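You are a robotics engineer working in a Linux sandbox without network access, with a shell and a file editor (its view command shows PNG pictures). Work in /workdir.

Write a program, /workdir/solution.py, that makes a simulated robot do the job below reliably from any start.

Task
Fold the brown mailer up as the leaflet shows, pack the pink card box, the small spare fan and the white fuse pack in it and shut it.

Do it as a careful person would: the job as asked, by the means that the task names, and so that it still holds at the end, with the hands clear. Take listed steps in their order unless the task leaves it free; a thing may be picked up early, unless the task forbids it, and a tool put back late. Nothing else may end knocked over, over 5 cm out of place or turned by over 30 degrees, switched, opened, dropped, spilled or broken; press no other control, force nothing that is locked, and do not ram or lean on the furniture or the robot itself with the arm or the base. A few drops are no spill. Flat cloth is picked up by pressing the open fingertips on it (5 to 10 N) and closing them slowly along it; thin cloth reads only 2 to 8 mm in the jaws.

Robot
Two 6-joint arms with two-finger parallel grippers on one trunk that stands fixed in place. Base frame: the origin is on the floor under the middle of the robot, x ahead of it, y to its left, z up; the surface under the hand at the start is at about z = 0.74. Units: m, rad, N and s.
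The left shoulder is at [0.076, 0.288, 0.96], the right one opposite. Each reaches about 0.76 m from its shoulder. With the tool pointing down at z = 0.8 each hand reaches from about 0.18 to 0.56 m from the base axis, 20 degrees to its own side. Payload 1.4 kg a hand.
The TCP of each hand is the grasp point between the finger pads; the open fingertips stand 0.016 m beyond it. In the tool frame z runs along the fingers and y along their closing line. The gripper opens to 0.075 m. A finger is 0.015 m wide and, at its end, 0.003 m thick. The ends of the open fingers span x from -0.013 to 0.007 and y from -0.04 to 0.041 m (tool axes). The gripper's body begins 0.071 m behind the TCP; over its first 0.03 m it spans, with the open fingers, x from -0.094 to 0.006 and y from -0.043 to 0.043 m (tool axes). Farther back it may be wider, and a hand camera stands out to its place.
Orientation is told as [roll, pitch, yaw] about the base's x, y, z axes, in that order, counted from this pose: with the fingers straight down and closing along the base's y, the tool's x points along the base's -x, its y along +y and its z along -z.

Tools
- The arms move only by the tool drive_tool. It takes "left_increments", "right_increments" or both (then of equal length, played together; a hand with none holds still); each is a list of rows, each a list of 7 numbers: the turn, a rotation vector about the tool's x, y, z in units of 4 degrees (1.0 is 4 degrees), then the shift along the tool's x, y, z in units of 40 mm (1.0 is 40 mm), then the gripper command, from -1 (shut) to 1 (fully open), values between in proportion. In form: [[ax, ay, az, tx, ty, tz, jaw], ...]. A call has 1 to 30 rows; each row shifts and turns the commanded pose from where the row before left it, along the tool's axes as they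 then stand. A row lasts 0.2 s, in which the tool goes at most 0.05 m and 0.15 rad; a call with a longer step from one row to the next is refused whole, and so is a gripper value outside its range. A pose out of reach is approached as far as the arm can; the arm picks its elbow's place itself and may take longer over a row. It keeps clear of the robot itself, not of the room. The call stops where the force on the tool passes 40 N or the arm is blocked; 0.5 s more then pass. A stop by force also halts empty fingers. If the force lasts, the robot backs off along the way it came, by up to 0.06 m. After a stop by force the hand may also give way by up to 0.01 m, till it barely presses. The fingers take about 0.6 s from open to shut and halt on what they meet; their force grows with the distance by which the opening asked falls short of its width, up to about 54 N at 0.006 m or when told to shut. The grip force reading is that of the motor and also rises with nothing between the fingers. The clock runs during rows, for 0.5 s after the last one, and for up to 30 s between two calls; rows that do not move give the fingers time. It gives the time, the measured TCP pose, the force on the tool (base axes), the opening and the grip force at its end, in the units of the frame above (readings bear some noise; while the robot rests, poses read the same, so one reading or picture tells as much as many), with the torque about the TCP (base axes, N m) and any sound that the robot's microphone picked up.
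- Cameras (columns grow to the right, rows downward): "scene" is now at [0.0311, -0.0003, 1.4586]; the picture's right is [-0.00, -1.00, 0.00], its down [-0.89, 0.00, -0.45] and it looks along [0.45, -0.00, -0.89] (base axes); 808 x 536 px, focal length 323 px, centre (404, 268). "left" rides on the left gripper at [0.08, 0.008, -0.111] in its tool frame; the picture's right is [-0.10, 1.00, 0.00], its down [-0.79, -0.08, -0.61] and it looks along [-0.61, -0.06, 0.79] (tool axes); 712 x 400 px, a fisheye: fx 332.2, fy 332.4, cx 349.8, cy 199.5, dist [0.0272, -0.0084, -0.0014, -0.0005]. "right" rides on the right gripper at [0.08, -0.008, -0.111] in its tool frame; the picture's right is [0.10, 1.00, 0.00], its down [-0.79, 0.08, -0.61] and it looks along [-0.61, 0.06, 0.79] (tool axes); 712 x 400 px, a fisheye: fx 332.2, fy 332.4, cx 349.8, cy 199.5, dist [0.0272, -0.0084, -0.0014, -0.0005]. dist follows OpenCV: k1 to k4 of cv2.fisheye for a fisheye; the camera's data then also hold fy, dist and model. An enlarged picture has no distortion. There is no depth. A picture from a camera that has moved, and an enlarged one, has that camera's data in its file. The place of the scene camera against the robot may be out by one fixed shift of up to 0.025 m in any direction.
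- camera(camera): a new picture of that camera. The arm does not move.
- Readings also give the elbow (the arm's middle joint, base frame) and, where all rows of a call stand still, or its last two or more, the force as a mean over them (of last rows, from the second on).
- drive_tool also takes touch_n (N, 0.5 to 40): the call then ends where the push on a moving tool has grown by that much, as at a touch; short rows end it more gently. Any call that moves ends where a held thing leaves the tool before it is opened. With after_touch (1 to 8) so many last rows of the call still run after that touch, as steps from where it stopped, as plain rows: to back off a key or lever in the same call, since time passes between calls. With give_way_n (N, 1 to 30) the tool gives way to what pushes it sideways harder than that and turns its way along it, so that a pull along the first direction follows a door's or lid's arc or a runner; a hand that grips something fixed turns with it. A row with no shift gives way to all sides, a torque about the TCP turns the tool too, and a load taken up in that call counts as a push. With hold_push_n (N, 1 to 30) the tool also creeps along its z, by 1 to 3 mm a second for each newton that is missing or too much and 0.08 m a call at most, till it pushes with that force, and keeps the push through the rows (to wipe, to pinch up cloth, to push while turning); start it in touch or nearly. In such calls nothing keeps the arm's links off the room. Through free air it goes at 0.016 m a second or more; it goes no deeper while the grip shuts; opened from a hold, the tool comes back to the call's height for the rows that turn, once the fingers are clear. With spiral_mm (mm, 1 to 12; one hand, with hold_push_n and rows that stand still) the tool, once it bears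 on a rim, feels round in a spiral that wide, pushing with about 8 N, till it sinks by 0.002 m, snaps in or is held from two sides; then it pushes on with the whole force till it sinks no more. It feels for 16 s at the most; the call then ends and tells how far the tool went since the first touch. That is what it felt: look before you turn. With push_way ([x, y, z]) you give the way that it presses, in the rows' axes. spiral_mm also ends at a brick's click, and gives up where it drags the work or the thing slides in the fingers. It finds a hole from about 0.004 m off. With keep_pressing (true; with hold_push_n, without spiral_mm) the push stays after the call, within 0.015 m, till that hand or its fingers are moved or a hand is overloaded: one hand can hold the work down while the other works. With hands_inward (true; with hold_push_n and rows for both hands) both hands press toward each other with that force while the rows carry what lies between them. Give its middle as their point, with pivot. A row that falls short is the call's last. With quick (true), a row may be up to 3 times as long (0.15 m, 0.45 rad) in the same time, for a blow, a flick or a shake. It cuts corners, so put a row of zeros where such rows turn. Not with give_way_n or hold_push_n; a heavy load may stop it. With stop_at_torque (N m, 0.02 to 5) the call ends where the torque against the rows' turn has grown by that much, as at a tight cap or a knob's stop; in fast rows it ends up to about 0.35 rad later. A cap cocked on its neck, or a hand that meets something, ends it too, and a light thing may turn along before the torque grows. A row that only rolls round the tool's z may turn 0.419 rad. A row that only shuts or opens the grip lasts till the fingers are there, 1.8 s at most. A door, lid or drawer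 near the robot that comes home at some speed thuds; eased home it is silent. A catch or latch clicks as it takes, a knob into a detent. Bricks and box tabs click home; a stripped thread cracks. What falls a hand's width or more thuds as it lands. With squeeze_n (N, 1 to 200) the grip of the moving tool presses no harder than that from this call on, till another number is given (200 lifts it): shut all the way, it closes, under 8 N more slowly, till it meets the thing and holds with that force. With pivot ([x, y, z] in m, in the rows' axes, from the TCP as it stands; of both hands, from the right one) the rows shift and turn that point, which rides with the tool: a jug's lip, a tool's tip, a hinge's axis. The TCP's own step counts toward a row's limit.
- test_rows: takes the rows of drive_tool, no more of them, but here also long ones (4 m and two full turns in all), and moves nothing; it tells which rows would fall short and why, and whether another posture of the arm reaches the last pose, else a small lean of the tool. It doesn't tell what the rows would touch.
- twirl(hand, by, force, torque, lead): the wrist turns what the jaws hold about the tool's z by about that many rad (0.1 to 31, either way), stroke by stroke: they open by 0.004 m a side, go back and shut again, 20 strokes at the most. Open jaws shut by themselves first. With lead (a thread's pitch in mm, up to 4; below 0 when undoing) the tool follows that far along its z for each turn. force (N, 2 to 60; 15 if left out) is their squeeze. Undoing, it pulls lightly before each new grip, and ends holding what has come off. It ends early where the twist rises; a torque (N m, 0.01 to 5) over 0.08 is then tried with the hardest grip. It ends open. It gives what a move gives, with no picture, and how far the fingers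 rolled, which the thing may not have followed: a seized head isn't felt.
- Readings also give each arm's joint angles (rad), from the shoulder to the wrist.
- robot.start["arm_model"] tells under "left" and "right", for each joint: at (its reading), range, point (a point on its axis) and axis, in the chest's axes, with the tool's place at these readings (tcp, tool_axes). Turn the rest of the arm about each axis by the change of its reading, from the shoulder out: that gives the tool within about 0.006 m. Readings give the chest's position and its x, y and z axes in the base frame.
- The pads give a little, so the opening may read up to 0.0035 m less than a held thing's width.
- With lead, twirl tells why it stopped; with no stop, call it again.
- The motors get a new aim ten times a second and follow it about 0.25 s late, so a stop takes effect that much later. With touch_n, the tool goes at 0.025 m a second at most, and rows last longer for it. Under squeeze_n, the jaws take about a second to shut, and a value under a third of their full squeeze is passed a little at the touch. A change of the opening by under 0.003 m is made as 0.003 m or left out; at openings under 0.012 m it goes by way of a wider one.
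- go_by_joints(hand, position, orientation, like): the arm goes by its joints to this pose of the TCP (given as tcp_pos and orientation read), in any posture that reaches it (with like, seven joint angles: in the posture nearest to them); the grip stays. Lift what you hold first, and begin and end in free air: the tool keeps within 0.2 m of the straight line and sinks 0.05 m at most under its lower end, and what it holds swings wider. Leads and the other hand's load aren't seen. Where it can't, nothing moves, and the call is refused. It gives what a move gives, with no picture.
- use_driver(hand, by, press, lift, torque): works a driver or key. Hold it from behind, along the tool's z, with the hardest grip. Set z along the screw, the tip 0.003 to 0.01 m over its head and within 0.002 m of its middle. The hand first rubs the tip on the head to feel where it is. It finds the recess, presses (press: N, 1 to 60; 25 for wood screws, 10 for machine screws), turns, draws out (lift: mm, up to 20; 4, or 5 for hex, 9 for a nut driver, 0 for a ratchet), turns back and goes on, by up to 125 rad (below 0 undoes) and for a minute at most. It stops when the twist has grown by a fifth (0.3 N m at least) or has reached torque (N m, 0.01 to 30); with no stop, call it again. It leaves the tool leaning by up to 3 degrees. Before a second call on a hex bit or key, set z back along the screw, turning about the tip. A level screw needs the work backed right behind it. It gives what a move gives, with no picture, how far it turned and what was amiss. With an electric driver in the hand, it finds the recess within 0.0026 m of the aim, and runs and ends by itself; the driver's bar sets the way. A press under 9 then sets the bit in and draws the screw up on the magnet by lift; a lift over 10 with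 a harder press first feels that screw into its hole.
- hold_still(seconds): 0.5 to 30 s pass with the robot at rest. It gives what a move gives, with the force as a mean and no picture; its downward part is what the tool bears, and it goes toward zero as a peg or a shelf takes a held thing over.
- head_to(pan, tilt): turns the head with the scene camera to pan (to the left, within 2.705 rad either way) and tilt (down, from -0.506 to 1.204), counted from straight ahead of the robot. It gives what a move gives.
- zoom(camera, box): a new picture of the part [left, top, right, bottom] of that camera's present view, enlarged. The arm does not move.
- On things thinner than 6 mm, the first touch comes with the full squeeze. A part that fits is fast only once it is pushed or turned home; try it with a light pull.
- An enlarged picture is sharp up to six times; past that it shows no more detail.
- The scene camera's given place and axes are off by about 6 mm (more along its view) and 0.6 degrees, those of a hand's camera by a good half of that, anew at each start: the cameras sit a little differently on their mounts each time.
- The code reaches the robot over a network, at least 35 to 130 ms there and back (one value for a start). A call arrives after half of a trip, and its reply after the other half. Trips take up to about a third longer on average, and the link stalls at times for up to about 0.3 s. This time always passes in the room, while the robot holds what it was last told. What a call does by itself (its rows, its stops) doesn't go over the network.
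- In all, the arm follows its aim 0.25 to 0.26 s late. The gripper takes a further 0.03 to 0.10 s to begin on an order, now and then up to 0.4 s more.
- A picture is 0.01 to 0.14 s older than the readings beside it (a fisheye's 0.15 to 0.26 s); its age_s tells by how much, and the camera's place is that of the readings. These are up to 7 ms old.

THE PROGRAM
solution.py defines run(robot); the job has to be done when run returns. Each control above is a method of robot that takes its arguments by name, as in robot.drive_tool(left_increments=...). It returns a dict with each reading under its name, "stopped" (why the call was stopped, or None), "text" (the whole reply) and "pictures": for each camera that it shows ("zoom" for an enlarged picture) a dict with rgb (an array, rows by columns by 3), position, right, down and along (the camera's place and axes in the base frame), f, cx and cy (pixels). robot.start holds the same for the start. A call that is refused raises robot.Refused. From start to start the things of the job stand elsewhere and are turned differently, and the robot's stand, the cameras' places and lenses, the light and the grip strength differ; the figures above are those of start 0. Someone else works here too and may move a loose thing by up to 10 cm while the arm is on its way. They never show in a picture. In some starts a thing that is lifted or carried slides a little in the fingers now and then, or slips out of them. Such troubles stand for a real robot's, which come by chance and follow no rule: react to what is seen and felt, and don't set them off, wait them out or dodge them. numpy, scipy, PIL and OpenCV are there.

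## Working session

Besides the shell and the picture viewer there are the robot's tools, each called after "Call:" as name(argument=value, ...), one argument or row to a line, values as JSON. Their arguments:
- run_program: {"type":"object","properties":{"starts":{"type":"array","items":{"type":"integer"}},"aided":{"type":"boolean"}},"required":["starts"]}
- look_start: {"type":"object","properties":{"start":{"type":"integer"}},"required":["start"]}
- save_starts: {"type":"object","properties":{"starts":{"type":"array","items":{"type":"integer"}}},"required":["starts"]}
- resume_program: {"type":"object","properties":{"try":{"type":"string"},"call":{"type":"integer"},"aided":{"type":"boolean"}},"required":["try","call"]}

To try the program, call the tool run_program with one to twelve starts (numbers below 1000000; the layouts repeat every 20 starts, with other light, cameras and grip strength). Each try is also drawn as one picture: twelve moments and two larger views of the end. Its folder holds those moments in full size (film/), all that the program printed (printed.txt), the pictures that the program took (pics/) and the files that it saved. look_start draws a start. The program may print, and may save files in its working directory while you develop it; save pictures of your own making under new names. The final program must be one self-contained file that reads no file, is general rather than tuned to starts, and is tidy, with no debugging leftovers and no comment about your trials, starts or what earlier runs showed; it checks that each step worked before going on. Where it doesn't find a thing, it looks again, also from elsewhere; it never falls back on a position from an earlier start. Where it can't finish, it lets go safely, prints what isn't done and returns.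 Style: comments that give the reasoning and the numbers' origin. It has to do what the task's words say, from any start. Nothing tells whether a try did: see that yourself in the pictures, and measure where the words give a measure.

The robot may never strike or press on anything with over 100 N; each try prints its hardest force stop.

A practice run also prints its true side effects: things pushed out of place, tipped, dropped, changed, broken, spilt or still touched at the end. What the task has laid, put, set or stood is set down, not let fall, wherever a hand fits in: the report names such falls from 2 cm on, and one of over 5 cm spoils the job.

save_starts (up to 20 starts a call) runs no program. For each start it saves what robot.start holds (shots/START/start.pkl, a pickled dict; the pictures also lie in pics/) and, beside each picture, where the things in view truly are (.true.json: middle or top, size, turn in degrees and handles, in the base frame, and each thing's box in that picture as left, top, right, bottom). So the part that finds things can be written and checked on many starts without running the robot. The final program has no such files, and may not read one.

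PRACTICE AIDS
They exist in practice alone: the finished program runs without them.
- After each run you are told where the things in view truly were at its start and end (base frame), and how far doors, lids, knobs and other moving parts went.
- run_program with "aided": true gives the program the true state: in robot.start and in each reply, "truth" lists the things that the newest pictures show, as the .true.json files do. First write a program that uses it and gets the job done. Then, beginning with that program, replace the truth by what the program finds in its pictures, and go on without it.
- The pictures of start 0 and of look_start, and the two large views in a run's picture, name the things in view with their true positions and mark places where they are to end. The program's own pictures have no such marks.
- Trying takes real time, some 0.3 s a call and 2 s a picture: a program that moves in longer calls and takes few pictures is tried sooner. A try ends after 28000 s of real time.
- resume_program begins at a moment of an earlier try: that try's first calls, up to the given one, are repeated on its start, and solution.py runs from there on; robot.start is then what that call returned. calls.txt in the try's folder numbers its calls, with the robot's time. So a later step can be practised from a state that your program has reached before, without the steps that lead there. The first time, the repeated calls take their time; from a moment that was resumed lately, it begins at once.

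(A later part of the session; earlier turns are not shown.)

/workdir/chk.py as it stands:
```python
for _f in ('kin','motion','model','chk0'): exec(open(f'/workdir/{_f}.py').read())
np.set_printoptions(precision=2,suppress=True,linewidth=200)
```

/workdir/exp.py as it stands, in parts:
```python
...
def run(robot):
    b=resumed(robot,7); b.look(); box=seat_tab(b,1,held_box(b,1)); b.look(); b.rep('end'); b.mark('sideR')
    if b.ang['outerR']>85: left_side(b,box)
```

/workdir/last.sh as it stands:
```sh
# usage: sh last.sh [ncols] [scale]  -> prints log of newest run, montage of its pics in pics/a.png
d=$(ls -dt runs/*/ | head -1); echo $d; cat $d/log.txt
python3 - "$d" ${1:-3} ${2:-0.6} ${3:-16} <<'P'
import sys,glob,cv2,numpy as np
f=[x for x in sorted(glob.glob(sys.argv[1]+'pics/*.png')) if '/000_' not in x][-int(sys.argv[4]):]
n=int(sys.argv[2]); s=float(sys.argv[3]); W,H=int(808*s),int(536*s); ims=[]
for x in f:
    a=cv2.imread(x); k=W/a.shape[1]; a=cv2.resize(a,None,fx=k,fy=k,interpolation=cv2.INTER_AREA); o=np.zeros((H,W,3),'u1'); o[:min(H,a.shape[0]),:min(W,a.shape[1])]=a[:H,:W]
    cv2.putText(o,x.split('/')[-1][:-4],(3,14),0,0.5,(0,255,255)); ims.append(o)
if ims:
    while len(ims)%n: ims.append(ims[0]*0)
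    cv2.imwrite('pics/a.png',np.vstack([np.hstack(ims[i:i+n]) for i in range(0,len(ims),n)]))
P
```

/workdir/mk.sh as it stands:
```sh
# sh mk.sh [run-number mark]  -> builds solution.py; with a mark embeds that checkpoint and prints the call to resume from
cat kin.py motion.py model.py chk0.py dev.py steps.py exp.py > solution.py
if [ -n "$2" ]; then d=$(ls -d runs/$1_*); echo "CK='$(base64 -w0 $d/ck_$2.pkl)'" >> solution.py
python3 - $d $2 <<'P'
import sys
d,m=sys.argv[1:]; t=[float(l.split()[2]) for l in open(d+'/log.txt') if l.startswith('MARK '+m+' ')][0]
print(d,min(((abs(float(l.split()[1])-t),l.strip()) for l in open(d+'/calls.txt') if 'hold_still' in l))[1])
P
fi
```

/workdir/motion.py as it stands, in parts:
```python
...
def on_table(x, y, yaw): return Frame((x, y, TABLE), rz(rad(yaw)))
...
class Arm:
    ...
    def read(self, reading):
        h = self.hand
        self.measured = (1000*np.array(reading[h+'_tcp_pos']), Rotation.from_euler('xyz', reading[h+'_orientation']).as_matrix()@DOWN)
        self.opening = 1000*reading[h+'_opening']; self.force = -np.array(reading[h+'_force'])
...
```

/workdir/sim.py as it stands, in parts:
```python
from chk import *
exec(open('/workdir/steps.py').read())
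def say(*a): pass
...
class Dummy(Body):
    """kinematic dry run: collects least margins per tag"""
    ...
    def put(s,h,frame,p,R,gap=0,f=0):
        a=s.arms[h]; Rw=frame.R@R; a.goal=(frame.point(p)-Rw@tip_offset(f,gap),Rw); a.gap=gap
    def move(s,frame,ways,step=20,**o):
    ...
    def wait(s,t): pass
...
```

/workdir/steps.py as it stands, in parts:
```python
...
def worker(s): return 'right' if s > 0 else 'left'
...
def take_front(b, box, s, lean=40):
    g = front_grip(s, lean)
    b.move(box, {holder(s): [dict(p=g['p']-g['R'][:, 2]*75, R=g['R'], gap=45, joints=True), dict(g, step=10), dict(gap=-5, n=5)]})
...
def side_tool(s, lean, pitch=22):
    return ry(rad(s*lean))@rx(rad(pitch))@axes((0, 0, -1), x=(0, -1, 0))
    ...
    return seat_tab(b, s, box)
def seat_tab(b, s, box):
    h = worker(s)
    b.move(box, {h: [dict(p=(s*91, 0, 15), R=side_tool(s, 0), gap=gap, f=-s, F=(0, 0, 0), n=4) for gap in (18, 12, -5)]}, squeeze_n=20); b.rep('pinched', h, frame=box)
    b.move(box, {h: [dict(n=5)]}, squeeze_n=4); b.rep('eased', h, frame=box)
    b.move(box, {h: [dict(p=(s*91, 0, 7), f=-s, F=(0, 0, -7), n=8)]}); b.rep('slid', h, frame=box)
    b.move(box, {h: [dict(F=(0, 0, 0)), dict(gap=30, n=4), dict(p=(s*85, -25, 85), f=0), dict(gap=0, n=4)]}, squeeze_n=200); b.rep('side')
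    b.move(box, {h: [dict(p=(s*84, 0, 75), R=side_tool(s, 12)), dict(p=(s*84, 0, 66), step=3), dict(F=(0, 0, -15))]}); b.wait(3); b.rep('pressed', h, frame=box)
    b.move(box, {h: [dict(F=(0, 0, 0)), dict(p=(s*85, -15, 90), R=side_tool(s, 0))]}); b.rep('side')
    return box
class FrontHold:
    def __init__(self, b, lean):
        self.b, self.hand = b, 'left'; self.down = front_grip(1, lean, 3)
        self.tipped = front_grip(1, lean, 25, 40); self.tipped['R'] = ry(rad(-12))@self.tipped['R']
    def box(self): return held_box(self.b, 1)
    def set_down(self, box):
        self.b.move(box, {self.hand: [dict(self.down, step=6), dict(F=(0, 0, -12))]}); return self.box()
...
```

Call:
resume_program(
  try="040_start7",
  call=75,
  aided=true,
)

```text
start 7: the program ran to its end; ended at 278 s after 10 calls; force stops 0; side effects: spares box front is still touched; picture: runs/042_start7/film.png
truly, at the start (base frame, m): brown mailer middle [0.471, -0.017, 0.741], turned -84.0 degrees; pink card box middle [0.396, -0.326, 0.748], turned 34.0 degrees; brown mailer inside top [0.475, -0.017, 0.743], turned -84.0 degrees; small spare fan middle [0.555, 0.193, 0.748], turned 56.0 degrees; white fuse pack middle [0.508, -0.331, 0.748], turned 91.0 degrees; brown mailer right front ear middle [0.401, -0.132, 0.741], turned to -0.0 degrees (shut 90.0, open 0.0); brown mailer right inner wall middle [0.49, -0.205, 0.741], turned to -0.0 degrees (shut 90.0, open 0.0); brown mailer right wall top middle [0.487, -0.171, 0.741], turned to -0.0 degrees (shut 90.0, open 0.0); brown mailer right outer wall middle [0.483, -0.136, 0.741], turned to -0.0 degrees (shut 90.0, open 0.0); brown mailer front wall middle [0.389, -0.026, 0.741], turned to 0.0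 degrees (shut 90.0, open 0.0); brown mailer right back ear middle [0.563, -0.116, 0.741], turned to 0.0 degrees (shut 90.0, open 0.0); brown mailer left inner wall middle [0.451, 0.171, 0.741], turned to -0.0 degrees (shut 90.0, open 0.0); brown mailer left front ear middle [0.379, 0.082, 0.741], turned to -0.0 degrees (shut 90.0, open 0.0); brown mailer back wall middle [0.554, -0.008, 0.741], turned to -0.0 degrees (shut 90.0, open 0.0); brown mailer left wall top middle [0.455, 0.137, 0.741], turned to -0.0 degrees (shut 90.0, open 0.0); brown mailer right lid wing middle [0.645, -0.1, 0.741], turned to 0.0 degrees (shut 90.0, open 0.0)
truly, at the end (base frame, m): brown mailer middle [0.448, 0.027, 0.742], turned -100.0 degrees; pink card box middle [0.396, -0.326, 0.748], turned 34.0 degrees; brown mailer inside top [0.452, 0.027, 0.743], turned -100.0 degrees; small spare fan middle [0.601, 0.183, 0.748], turned 56.0 degrees; white fuse pack middle [0.508, -0.331, 0.748], turned 91.0 degrees; brown mailer left front ear middle [0.414, 0.143, 0.771], turned to -1.1 degrees (shut 90.0, open 0.0); brown mailer right inner wall middle [0.43, -0.068, 0.806], turned to 64.1 degrees (shut 90.0, open 0.0); brown mailer front wall middle [0.395, 0.037, 0.773], turned to 86.5 degrees (shut 90.0, open 0.0); brown mailer right front ear middle [0.402, -0.051, 0.773], turned to 89.3 degrees (shut 90.0, open 0.0); brown mailer right wall top middle [0.425, -0.097, 0.794], turned to 49.1 degrees (shut 90.0, open 0.0); brown mailer right outer wall middle [0.428, -0.079, 0.766], turned to 51.6 degrees (shut 90.0, open 0.0); brown mailer right back ear middle [0.464, -0.064, 0.774], turned to 85.2 degrees (shut 90.0, open 0.0); brown mailer left outer wall middle [0.47, 0.145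, 0.742], turned to 0.8 degrees (shut 90.0, open 0.0); brown mailer right lid wing middle [0.508, -0.086, 0.849], turned to 0.4 degrees (shut 90.0, open 0.0); brown mailer left wall top middle [0.476, 0.18, 0.743], turned to 1.1 degrees (shut 90.0, open 0.0); brown mailer left back ear middle [0.528, 0.121, 0.771], turned to -17.2 degrees (shut 90.0, open 0.0)
truly, parts that move: brown mailer right front ear turns from 90 (shut) to 0 (open) degrees: -0 at the start, -0 to 91.7 on the way, 89.3 at the end; brown mailer right inner wall turns from 90 (shut) to 0 (open) degrees: -0 at the start, -0 to 110.3 on the way, 64.1 at the end; brown mailer right wall top turns from 90 (shut) to 0 (open) degrees: -0 at the start, -0.1 to 89.6 on the way, 49.1 at the end; brown mailer right outer wall turns from 90 (shut) to 0 (open) degrees: -0 at the start, -0 to 90.5 on the way, 51.6 at the end; brown mailer front wall turns from 90 (shut) to 0 (open) degrees: 0 at the start, 0 to 86.6 on the way, 86.5 at the end; brown mailer right back ear turns from 90 (shut) to 0 (open) degrees: 0 at the start, 0 to 90.7 on the way, 85.2 at the end; brown mailer left inner wall turns from 90 (shut) to 0 (open) degrees: -0 at the start, -0 to 1.1 on the way, 1.1 at the end; brown mailer left front ear turns from 90 (shut) to 0 (open) degrees: -0 at the start, -1.1 to -0 on the way, -1.1 at the end
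```

```bash
cd /workdir; sh last.sh 3 0.7 6 | tail -42
```

```text
runs/042_start7/
pinched r[89,5,16] g9 F[5,-3,-1] M=(448,28,0,-100.0,0) fearR=90 innerR=110 topR=70 outerR=90 front=86 bearR=90 innerL=1 fearL=-1 back=84 topL=1 outerL=1 bearL=-17 lid=-19
eased r[89,4,16] g8 F[2,-2,1] 
slid r[89,3,14] g8 F[2,0,-13] 
side M=(448,27,1,-100.0,0) innerR=109
pressed r[82,-6,53] g0 F[2,0,-10] M=(448,27,0,-100.0,0) innerR=108
side M=(448,27,1,-100.0,0) fearR=89 innerR=64 topR=49 outerR=52 bearR=85
end 
MARK sideR 277.5
```

```bash
cd /workdir; python3 - <<'E'
s=open('/workdir/steps.py').read()
old=s[s.index("def seat_tab"):s.index("class FrontHold")]
new='''def seat_tab(b, s, box):
    h = worker(s); R = side_tool(s, 0, 47)
    def rep(t): b.rep(f"{t} {b.reply[h+'_gripper_force']}", h, frame=box)
    b.move(box, {h: [dict(p=(s*91, 22, 21), R=R, gap=24, f=-s, F=(0, 0, 0), step=4)]}); rep('pitched')
    b.move(box, {h: [dict(gap=-5, n=8, f=0, p=(s*85, 22, 21))]}, squeeze_n=9); b.wait(1); rep('pinched')
    for F in (8, 14, 20, 26):
        b.move(box, {h: [dict(p=(s*85, 22, 13), F=(0, 0, -F), n=4)]}); rep(f'press {F}')
    b.move(box, {h: [dict(gap=24, n=5)]}); rep('opened')
    b.move(box, {h: [dict(F=(0, 0, 0)), dict(p=(s*85, -15, 90), R=side_tool(s, 0))]}, squeeze_n=200); b.rep('side')
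    return box
'''
s=s.replace(old,new); open('/workdir/steps.py','w').write(s)
E
cat > d1.py <<'E'
from sim import *
exec(open('exp.py').read())
def resumed(r,s):
    global b
    b=Dummy(3); b.box=P=on_table(450,27,-100); take_front(b,P,1,20); b.put('right',P,(75,0,14),side_tool(1,5),29); b.rep('x'); b.res=[]; b.ang=dict(back=76,lid=-20,outerR=90); return b
run(None); print([(t,k,round(v)) for t,c in b.res for k,v in c.items() if v<15])
E
python3 d1.py; sh mk.sh 040 rolled
```

```text
[]
runs/040_start7 75 255.4 s hold_still
```

```bash
cd /workdir && wc -l *.py && cat mk.sh last.sh
```

```text
    9 calfix.py
    2 chk.py
   61 chk0.py
    6 d1.py
    4 d2.py
   48 dev.py
   75 ex0.py
   21 exp.py
   20 geo.py
   45 kin.py
   90 lib1.py
   38 model.py
   91 motion.py
   12 opt.py
   37 sim.py
  441 solution.py
  136 steps.py
   62 vis0.py
 1198 total
# sh mk.sh [run-number mark]  -> builds solution.py; with a mark embeds that checkpoint and prints the call to resume from
cat kin.py motion.py model.py chk0.py dev.py steps.py exp.py > solution.py
if [ -n "$2" ]; then d=$(ls -d runs/$1_*); echo "CK='$(base64 -w0 $d/ck_$2.pkl)'" >> solution.py
python3 - $d $2 <<'P'
import sys
d,m=sys.argv[1:]; t=[float(l.split()[2]) for l in open(d+'/log.txt') if l.startswith('MARK '+m+' ')][0]
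print(d,min(((abs(float(l.split()[1])-t),l.strip()) for l in open(d+'/calls.txt') if 'hold_still' in l))[1])
P
fi
# usage: sh last.sh [ncols] [scale]  -> prints log of newest run, montage of its pics in pics/a.png
d=$(ls -dt runs/*/ | head -1); echo $d; cat $d/log.txt
python3 - "$d" ${1:-3} ${2:-0.6} ${3:-16} <<'P'
import sys,glob,cv2,numpy as np
f=[x for x in sorted(glob.glob(sys.argv[1]+'pics/*.png')) if '/000_' not in x][-int(sys.argv[4]):]
n=int(sys.argv[2]); s=float(sys.argv[3]); W,H=int(808*s),int(536*s); ims=[]
for x in f:
    a=cv2.imread(x); k=W/a.shape[1]; a=cv2.resize(a,None,fx=k,fy=k,interpolation=cv2.INTER_AREA); o=np.zeros((H,W,3),'u1'); o[:min(H,a.shape[0]),:min(W,a.shape[1])]=a[:H,:W]
    cv2.putText(o,x.split('/')[-1][:-4],(3,14),0,0.5,(0,255,255)); ims.append(o)
if ims:
    while len(ims)%n: ims.append(ims[0]*0)
    cv2.imwrite('pics/a.png',np.vstack([np.hstack(ims[i:i+n]) for i in range(0,len(ims),n)]))
P
```

```bash
cd /workdir && cat kin.py motion.py model.py
```

```text
import re
import numpy as np
import cv2
from scipy.spatial.transform import Rotation
SIDE = {'left': 1, 'right': -1}
TABLE = 740.0
def turn(v): return cv2.Rodrigues(np.asarray(v, float))[0]
def rotvec(R): return Rotation.from_matrix(R).as_rotvec()
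def rx(a): c, s = np.cos(a), np.sin(a); return np.array([[1, 0, 0], [0, c, -s], [0, s, c]])
def ry(a): c, s = np.cos(a), np.sin(a); return np.array([[c, 0, s], [0, 1, 0], [-s, 0, c]])
def rz(a): c, s = np.cos(a), np.sin(a); return np.array([[c, -s, 0], [s, c, 0], [0, 0, 1]])
rad = np.radians
def sind(a): return np.sin(rad(a))
def cosd(a): return np.cos(rad(a))
def vec(*a): return np.array(a, float)
def axes(z, x=None, y=None):
    z = np.array(z, float); z /= np.linalg.norm(z)
    x = np.cross(y, z) if x is None else np.array(x, float)
    x -= z*(x@z); x /= np.linalg.norm(x)
    return np.c_[x, np.cross(z, x), z]
DOWN = np.diag([-1.0, 1.0, -1.0])
FLANGE = np.array([[0, 0, 1.], [0, 1, 0], [-1, 0, 0]])
LIMITS = np.array([[-2.5831, 3.0194], [-1.5359, 2.0595], [0.5, 3.0543], [-1.5359, 1.5359], [0.0349, 3.1067], [-2.0595, 2.0595]])
WRIST = vec(44, 0, 166.3)
def chain(hand, q):
    s = SIDE[hand]; B = rz(-s*q[0]); p1 = vec(60, 300*s, 960); p2 = p1+B@[20, 0, 0]
    A2 = B@ry(q[1]); p3 = p2+A2@[0, 0, 264]; A3 = A2@ry(q[2]-np.pi/2); p4 = p3+A3@[245, 0, 60]
    A4 = A3@ry(q[3]); w = p4+A4@[74, 0, 0]; A5 = A4@rz(s*(q[4]-np.pi/2)); R = A5@rx(-s*q[5])@FLANGE
    return w+R@WRIST, R, np.array([p1, p2, p3, p4, w, w]), np.array([[0, 0, -s], B[:, 1], B[:, 1], B[:, 1], s*A4[:, 2], -s*A5[:, 0]])
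def forward(hand, q): return chain(hand, q)[:2]
def inverse(hand, p, R):
    s = SIDE[hand]; w = p-R@WRIST-[60, 300*s, 960]; az = np.arctan2(w[1], w[0]); M = rz(-az)@R@FLANGE.T
    phi = np.arctan2(-M[2, 0], M[0, 0]); b = np.arcsin(np.clip(M[1, 0], -1, 1))
    if phi < -np.pi/2: phi += 2*np.pi
    N = (ry(phi)@rz(b)).T@M; c = np.arctan2(N[2, 1], N[1, 1])
    r = np.hypot(w[0], w[1])-20-74*np.cos(phi); z = w[2]+74*np.sin(phi)
    l1, l2 = 264, np.hypot(245, 60); d = (r*r+z*z-l1*l1-l2*l2)/(2*l1*l2); e = np.arccos(np.clip(d, -1, 1))
    q2 = np.arctan2(r, z)-np.arctan2(l2*np.sin(e), l1+l2*np.cos(e)); q3 = e+np.arctan2(60, 245)
    if d > 1: q3 = -d
    return np.array([-s*az, q2, q3, phi-q2-q3+np.pi/2, np.pi/2+s*b, -s*c])
def margin(q): return min((q-LIMITS[:, 0]).min(), (LIMITS[:, 1]-q).min())
def gravity(hand, q):
    p, R, P, A = chain(hand, q)
    lumps = [((P[1]+P[2])/2, 1.4, 1), ((P[2]+P[3])/2, 1.0, 2), ((P[3]+P[4])/2, 0.45, 3), (P[4]+R@[0, 0, 10], 0.4, 4), (P[4]+R@[8, 0, 85], 0.75, 5)]
    return np.array([sum(-9.81e-3*m*((c[1]-P[j, 1])*A[j, 0]-(c[0]-P[j, 0])*A[j, 1]) for c, m, k in lumps if k >= j) for j in range(6)])
FRICTION_LAG = vec(5, 15, 10, 10, 9, 8)*1e-3
STIFFNESS = vec(80, 80, 80, 10, 10, 10)
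SAG_SCALE = vec(1, 6, 5, 1.5, 0.5, 0.1)
class Trouble(Exception): pass
class Frame:
    def __init__(self, origin, R): self.origin, self.R = np.array(origin, float), R
    def point(self, p): return self.origin+self.R@np.array(p, float)
    def local(self, p): return (p-self.origin)@self.R
WORLD = Frame((0, 0, 0), np.eye(3))
def on_table(x, y, yaw): return Frame((x, y, TABLE), rz(rad(yaw)))
def tip_offset(finger, gap): return vec(0, finger*(max(gap, 0)/2+1.5), 16)
class Arm:
    def __init__(self, hand, reading):
        self.hand = hand; self.errors = np.zeros(18); self.gap = 75.; self.push = np.zeros(3)
        self.read(reading); self.sent = self.measured; self.lag = np.zeros(6); self.rebase()
    def read(self, reading):
        h = self.hand
        self.measured = (1000*np.array(reading[h+'_tcp_pos']), Rotation.from_euler('xyz', reading[h+'_orientation']).as_matrix()@DOWN)
        self.opening = 1000*reading[h+'_opening']; self.force = -np.array(reading[h+'_force'])
    def joint_error(self, q): return self.errors[:6]+self.errors[12:]*gravity(self.hand, q)/SAG_SCALE
    def actual(self):
        q = inverse(self.hand, *self.measured); return forward(self.hand, q+self.joint_error(q))
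    def rebase(self):
        self.goal = self.actual(); self.q = inverse(self.hand, *self.goal)
        self.lag = inverse(self.hand, *self.sent)-inverse(self.hand, *self.measured)
    def tip(self, finger=0):
        p, R = self.actual(); return p+R@tip_offset(finger, self.opening)
    def shortfall(self, way, finger=0):
        """force along a direction that would make up for what the tip lags behind its goal there"""
        p, R = self.goal; tip = p+R@tip_offset(finger, self.gap); _, _, P, A = chain(self.hand, inverse(self.hand, p, R))
        lever = np.cross(A, tip-P)@way; lag = (tip-self.tip(finger))@way
        return lag/(lever**2/STIFFNESS).sum()*1000, lag
    def plan(self, ways, frame=WORLD, step=20):
        """ways: dicts p (tip), R, gap, F, f (finger), step, n, joints"""
        out = []; (p, R0), gap0, F0 = self.goal, self.gap, self.push; f = 0
        for w in ways:
            fr = w.get('frame', frame); f = w.get('f', f); p0 = p+R0@tip_offset(f, gap0)
            p1 = fr.point(w['p']) if 'p' in w else p0+fr.R@w.get('by', np.zeros(3)); R1 = fr.R@w['R'] if 'R' in w else R0
            gap1 = w.get('gap', gap0); F1 = fr.R@np.array(w['F'], float) if 'F' in w else F0; a = rotvec(R0.T@R1)
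            if w.get('joints'):
                qa, qb = inverse(self.hand, p, R0), inverse(self.hand, p1-R1@tip_offset(f, gap1), R1)
                n = max(1, int(np.ceil(np.abs(qb-qa).max()/0.08)))
                while True:
                    L = [forward(self.hand, qa+(qb-qa)*k/n) for k in range(n+1)]
                    if all(np.linalg.norm(s[0]-t[0]) < 30 and np.linalg.norm(rotvec(s[1].T@t[1])) < 0.1 for s, t in zip(L, L[1:])): break
                    n += 1+n//5
                out += [(*s, gap1, F1, f) for s in L[1:]]
            else:
                n = w.get('n') or int(max(1, np.ceil(np.linalg.norm(p1-p0)/w.get('step', step)-1e-6), np.ceil(np.linalg.norm(a)/0.09), np.ceil(np.linalg.norm(F1-F0)/2.5)))
                for k in np.arange(1, n+1)/n:
                    R = R0@turn(a*k); gap = gap0+(gap1-gap0)*k if f else gap1
                    out.append((p0+(p1-p0)*k-R@tip_offset(f, gap), R, gap, F0+(F1-F0)*k, f))
            p, R0, gap0, F0 = out[-1][:4]
        return out
    def rows(self, path):
        rows = []
        for p, R, gap, F, f in path:
            q = inverse(self.hand, p, R); _, _, P, A = chain(self.hand, q)
            give = np.cross(A, p+R@tip_offset(f, gap)-P)@F/1000/STIFFNESS
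            self.lag = np.clip(self.lag+2*(q+give-self.q), -FRICTION_LAG, FRICTION_LAG); self.q = q+give
            (p0, R0), (p1, R1) = self.sent, forward(self.hand, q-self.joint_error(q)+self.lag+give)
            rows.append([*map(float, np.degrees(rotvec(R0.T@R1))/4), *map(float, R0.T@(p1-p0)/40), float(np.clip(gap/37.5-1, -1, 1))])
            self.sent, self.goal, self.gap, self.push = (p1, R1), (p, R), gap, F
        return rows
class Body:
    def __init__(self, robot):
        self.robot = robot; self.reply = robot.start; self.arms = {h: Arm(h, robot.start) for h in SIDE}; self.sounds = []
    def note(self, reply):
        self.reply = reply
        for a in self.arms.values(): a.read(reply)
        odd = [l for l in reply['text'].split('\n') if l.strip() and not l.startswith(('time:', 'left_', 'right_', 'chest ', 'head pan', 'left joints allow', 'right joints allow'))]
        if odd: say('   NOTE', *odd)
    def move(self, frame, ways, step=20, **options):
        paths = {h: self.arms[h].plan(w, frame, step) for h, w in ways.items()}
        n = max(map(len, paths.values()))
        for h, path in paths.items():
            path += [path[-1]]*(n-len(path))
            m = [margin(inverse(h, *e[:2])) for e in path]
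            if min(m) < 0.03: raise Trouble(f'out of reach for the {h} arm {np.argmin(m)}/{n} {inverse(h,*path[np.argmin(m)][:2])}')
        DEBUG(self, paths)
        i = 0
        while i < n:
            self.note(self.robot.drive_tool(**{h+'_increments': self.arms[h].rows(p[i:i+30]) for h, p in paths.items()}, **options))
            why = self.reply['stopped']
            if not why: i += 30; continue
            for a in self.arms.values(): a.sent = a.measured
            if 'left the tool' not in why: raise Trouble('stopped: '+why)
            i += int(re.search(r'row (\d+)', why)[1])-1
            at = {h: paths[h][max(i-1, 0)] if h in paths else (*a.goal, a.gap, a.push, 0) for h, a in self.arms.items()}
            self.note(self.robot.drive_tool(**{h+'_increments': self.arms[h].rows([(p, R, gap, F*k, f) for k in np.linspace(0, 1, 7)]) for h, (p, R, gap, F, f) in at.items()}))
    def wait(self, seconds): self.note(self.robot.hold_still(seconds=seconds))
# mailer model, mm, origin on the table under the middle of the base
CARD = 2.8
def _panels():
    a = np.radians(np.linspace(0, 90, 5))
    notch = [(11*np.cos(t), -115+11*np.sin(t)) for t in a]
    corner = [(53+20*np.cos(t), 250.5+20*np.sin(t)) for t in a]
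    def both(half): return half+[(-u, v) for u, v in half[::-1] if abs(u) > 1e-6]
    ear = [(85, 54.8), (129.7, 55.2), (133.2, 59), (133.2, 97), (109.5, 111.3), (85, 113)]
    P = {'base': (None, 0, (0, 0), both([(88.2, -51.5), (88.2, 51.5)])),
         'front': ('base', 51.5, (0, -1), both([(86, -51.5), (86, -115)]+notch)),
         'back': ('base', 51.5, (0, 1), both([(86, 51.5), (86, 114.4)])),
         'lid': ('back', 114.4, (0, 1), both([(78, 114.4), (78, 214.1)])),
         'tuck': ('lid', 214.1, (0, 1), both([(73, 214.1)]+corner))}
    for n, s in (('R', 1), ('L', -1)):
        side = {'fear': ('front', 85, [(u, -v) for u, v in ear]), 'bear': ('back', 85, ear),
                'outer': ('base', 88.2, [(88.2, -53.3), (151.3, -53.3), (151.3, 53.3), (88.2, 53.3)]),
                'top': ('outer'+n, 151.3, [(151.3, -51), (158.1, -51), (158.1, 51), (151.3, 51)]),
                'inner': ('top'+n, 158.1, [(158.1, -49), (220.3, -46.3), (220.3, 46.3), (158.1, 49)]),
                'wing': ('lid', 77, [(77, 117.5), (89, 119.3), (99.5, 124), (116, 139), (131.7, 160.5), (131.7, 190), (77, 208)])}
        for k, (parent, d, poly) in side.items():
            P[k+n] = (parent, d, (s, 0), [(s*u, v) for u, v in poly])
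    out = {}
    for k, (parent, d, o, poly) in P.items():
        poly = np.array(poly, float)
        if np.sum(poly[:, 0]*np.roll(poly[:, 1], -1)-poly[:, 1]*np.roll(poly[:, 0], -1)) < 0: poly = poly[::-1]
        out[k] = (parent, np.array([d*o[0], d*o[1], 0.]), np.array([o[1], -o[0], 0.]), poly)
    return out
PANELS = _panels()
def frames(ang):
    """per panel (R, t): flat (u, v, w off the mid-plane) -> box frame"""
    F = {}
    for k, (parent, p, axis, _) in PANELS.items():
        if parent is None: F[k] = (np.eye(3), np.array([0, 0, CARD/2])); continue
        R, t = F[parent]; Q = turn(axis*np.radians(ang.get(k, 0)))
        F[k] = (R@Q, t+R@(p-Q@p))
    return F
def on(ang, k, u, v, w=0.):
    R, t = frames(ang)[k]; return R@np.array([u, v, w], float)+t
```

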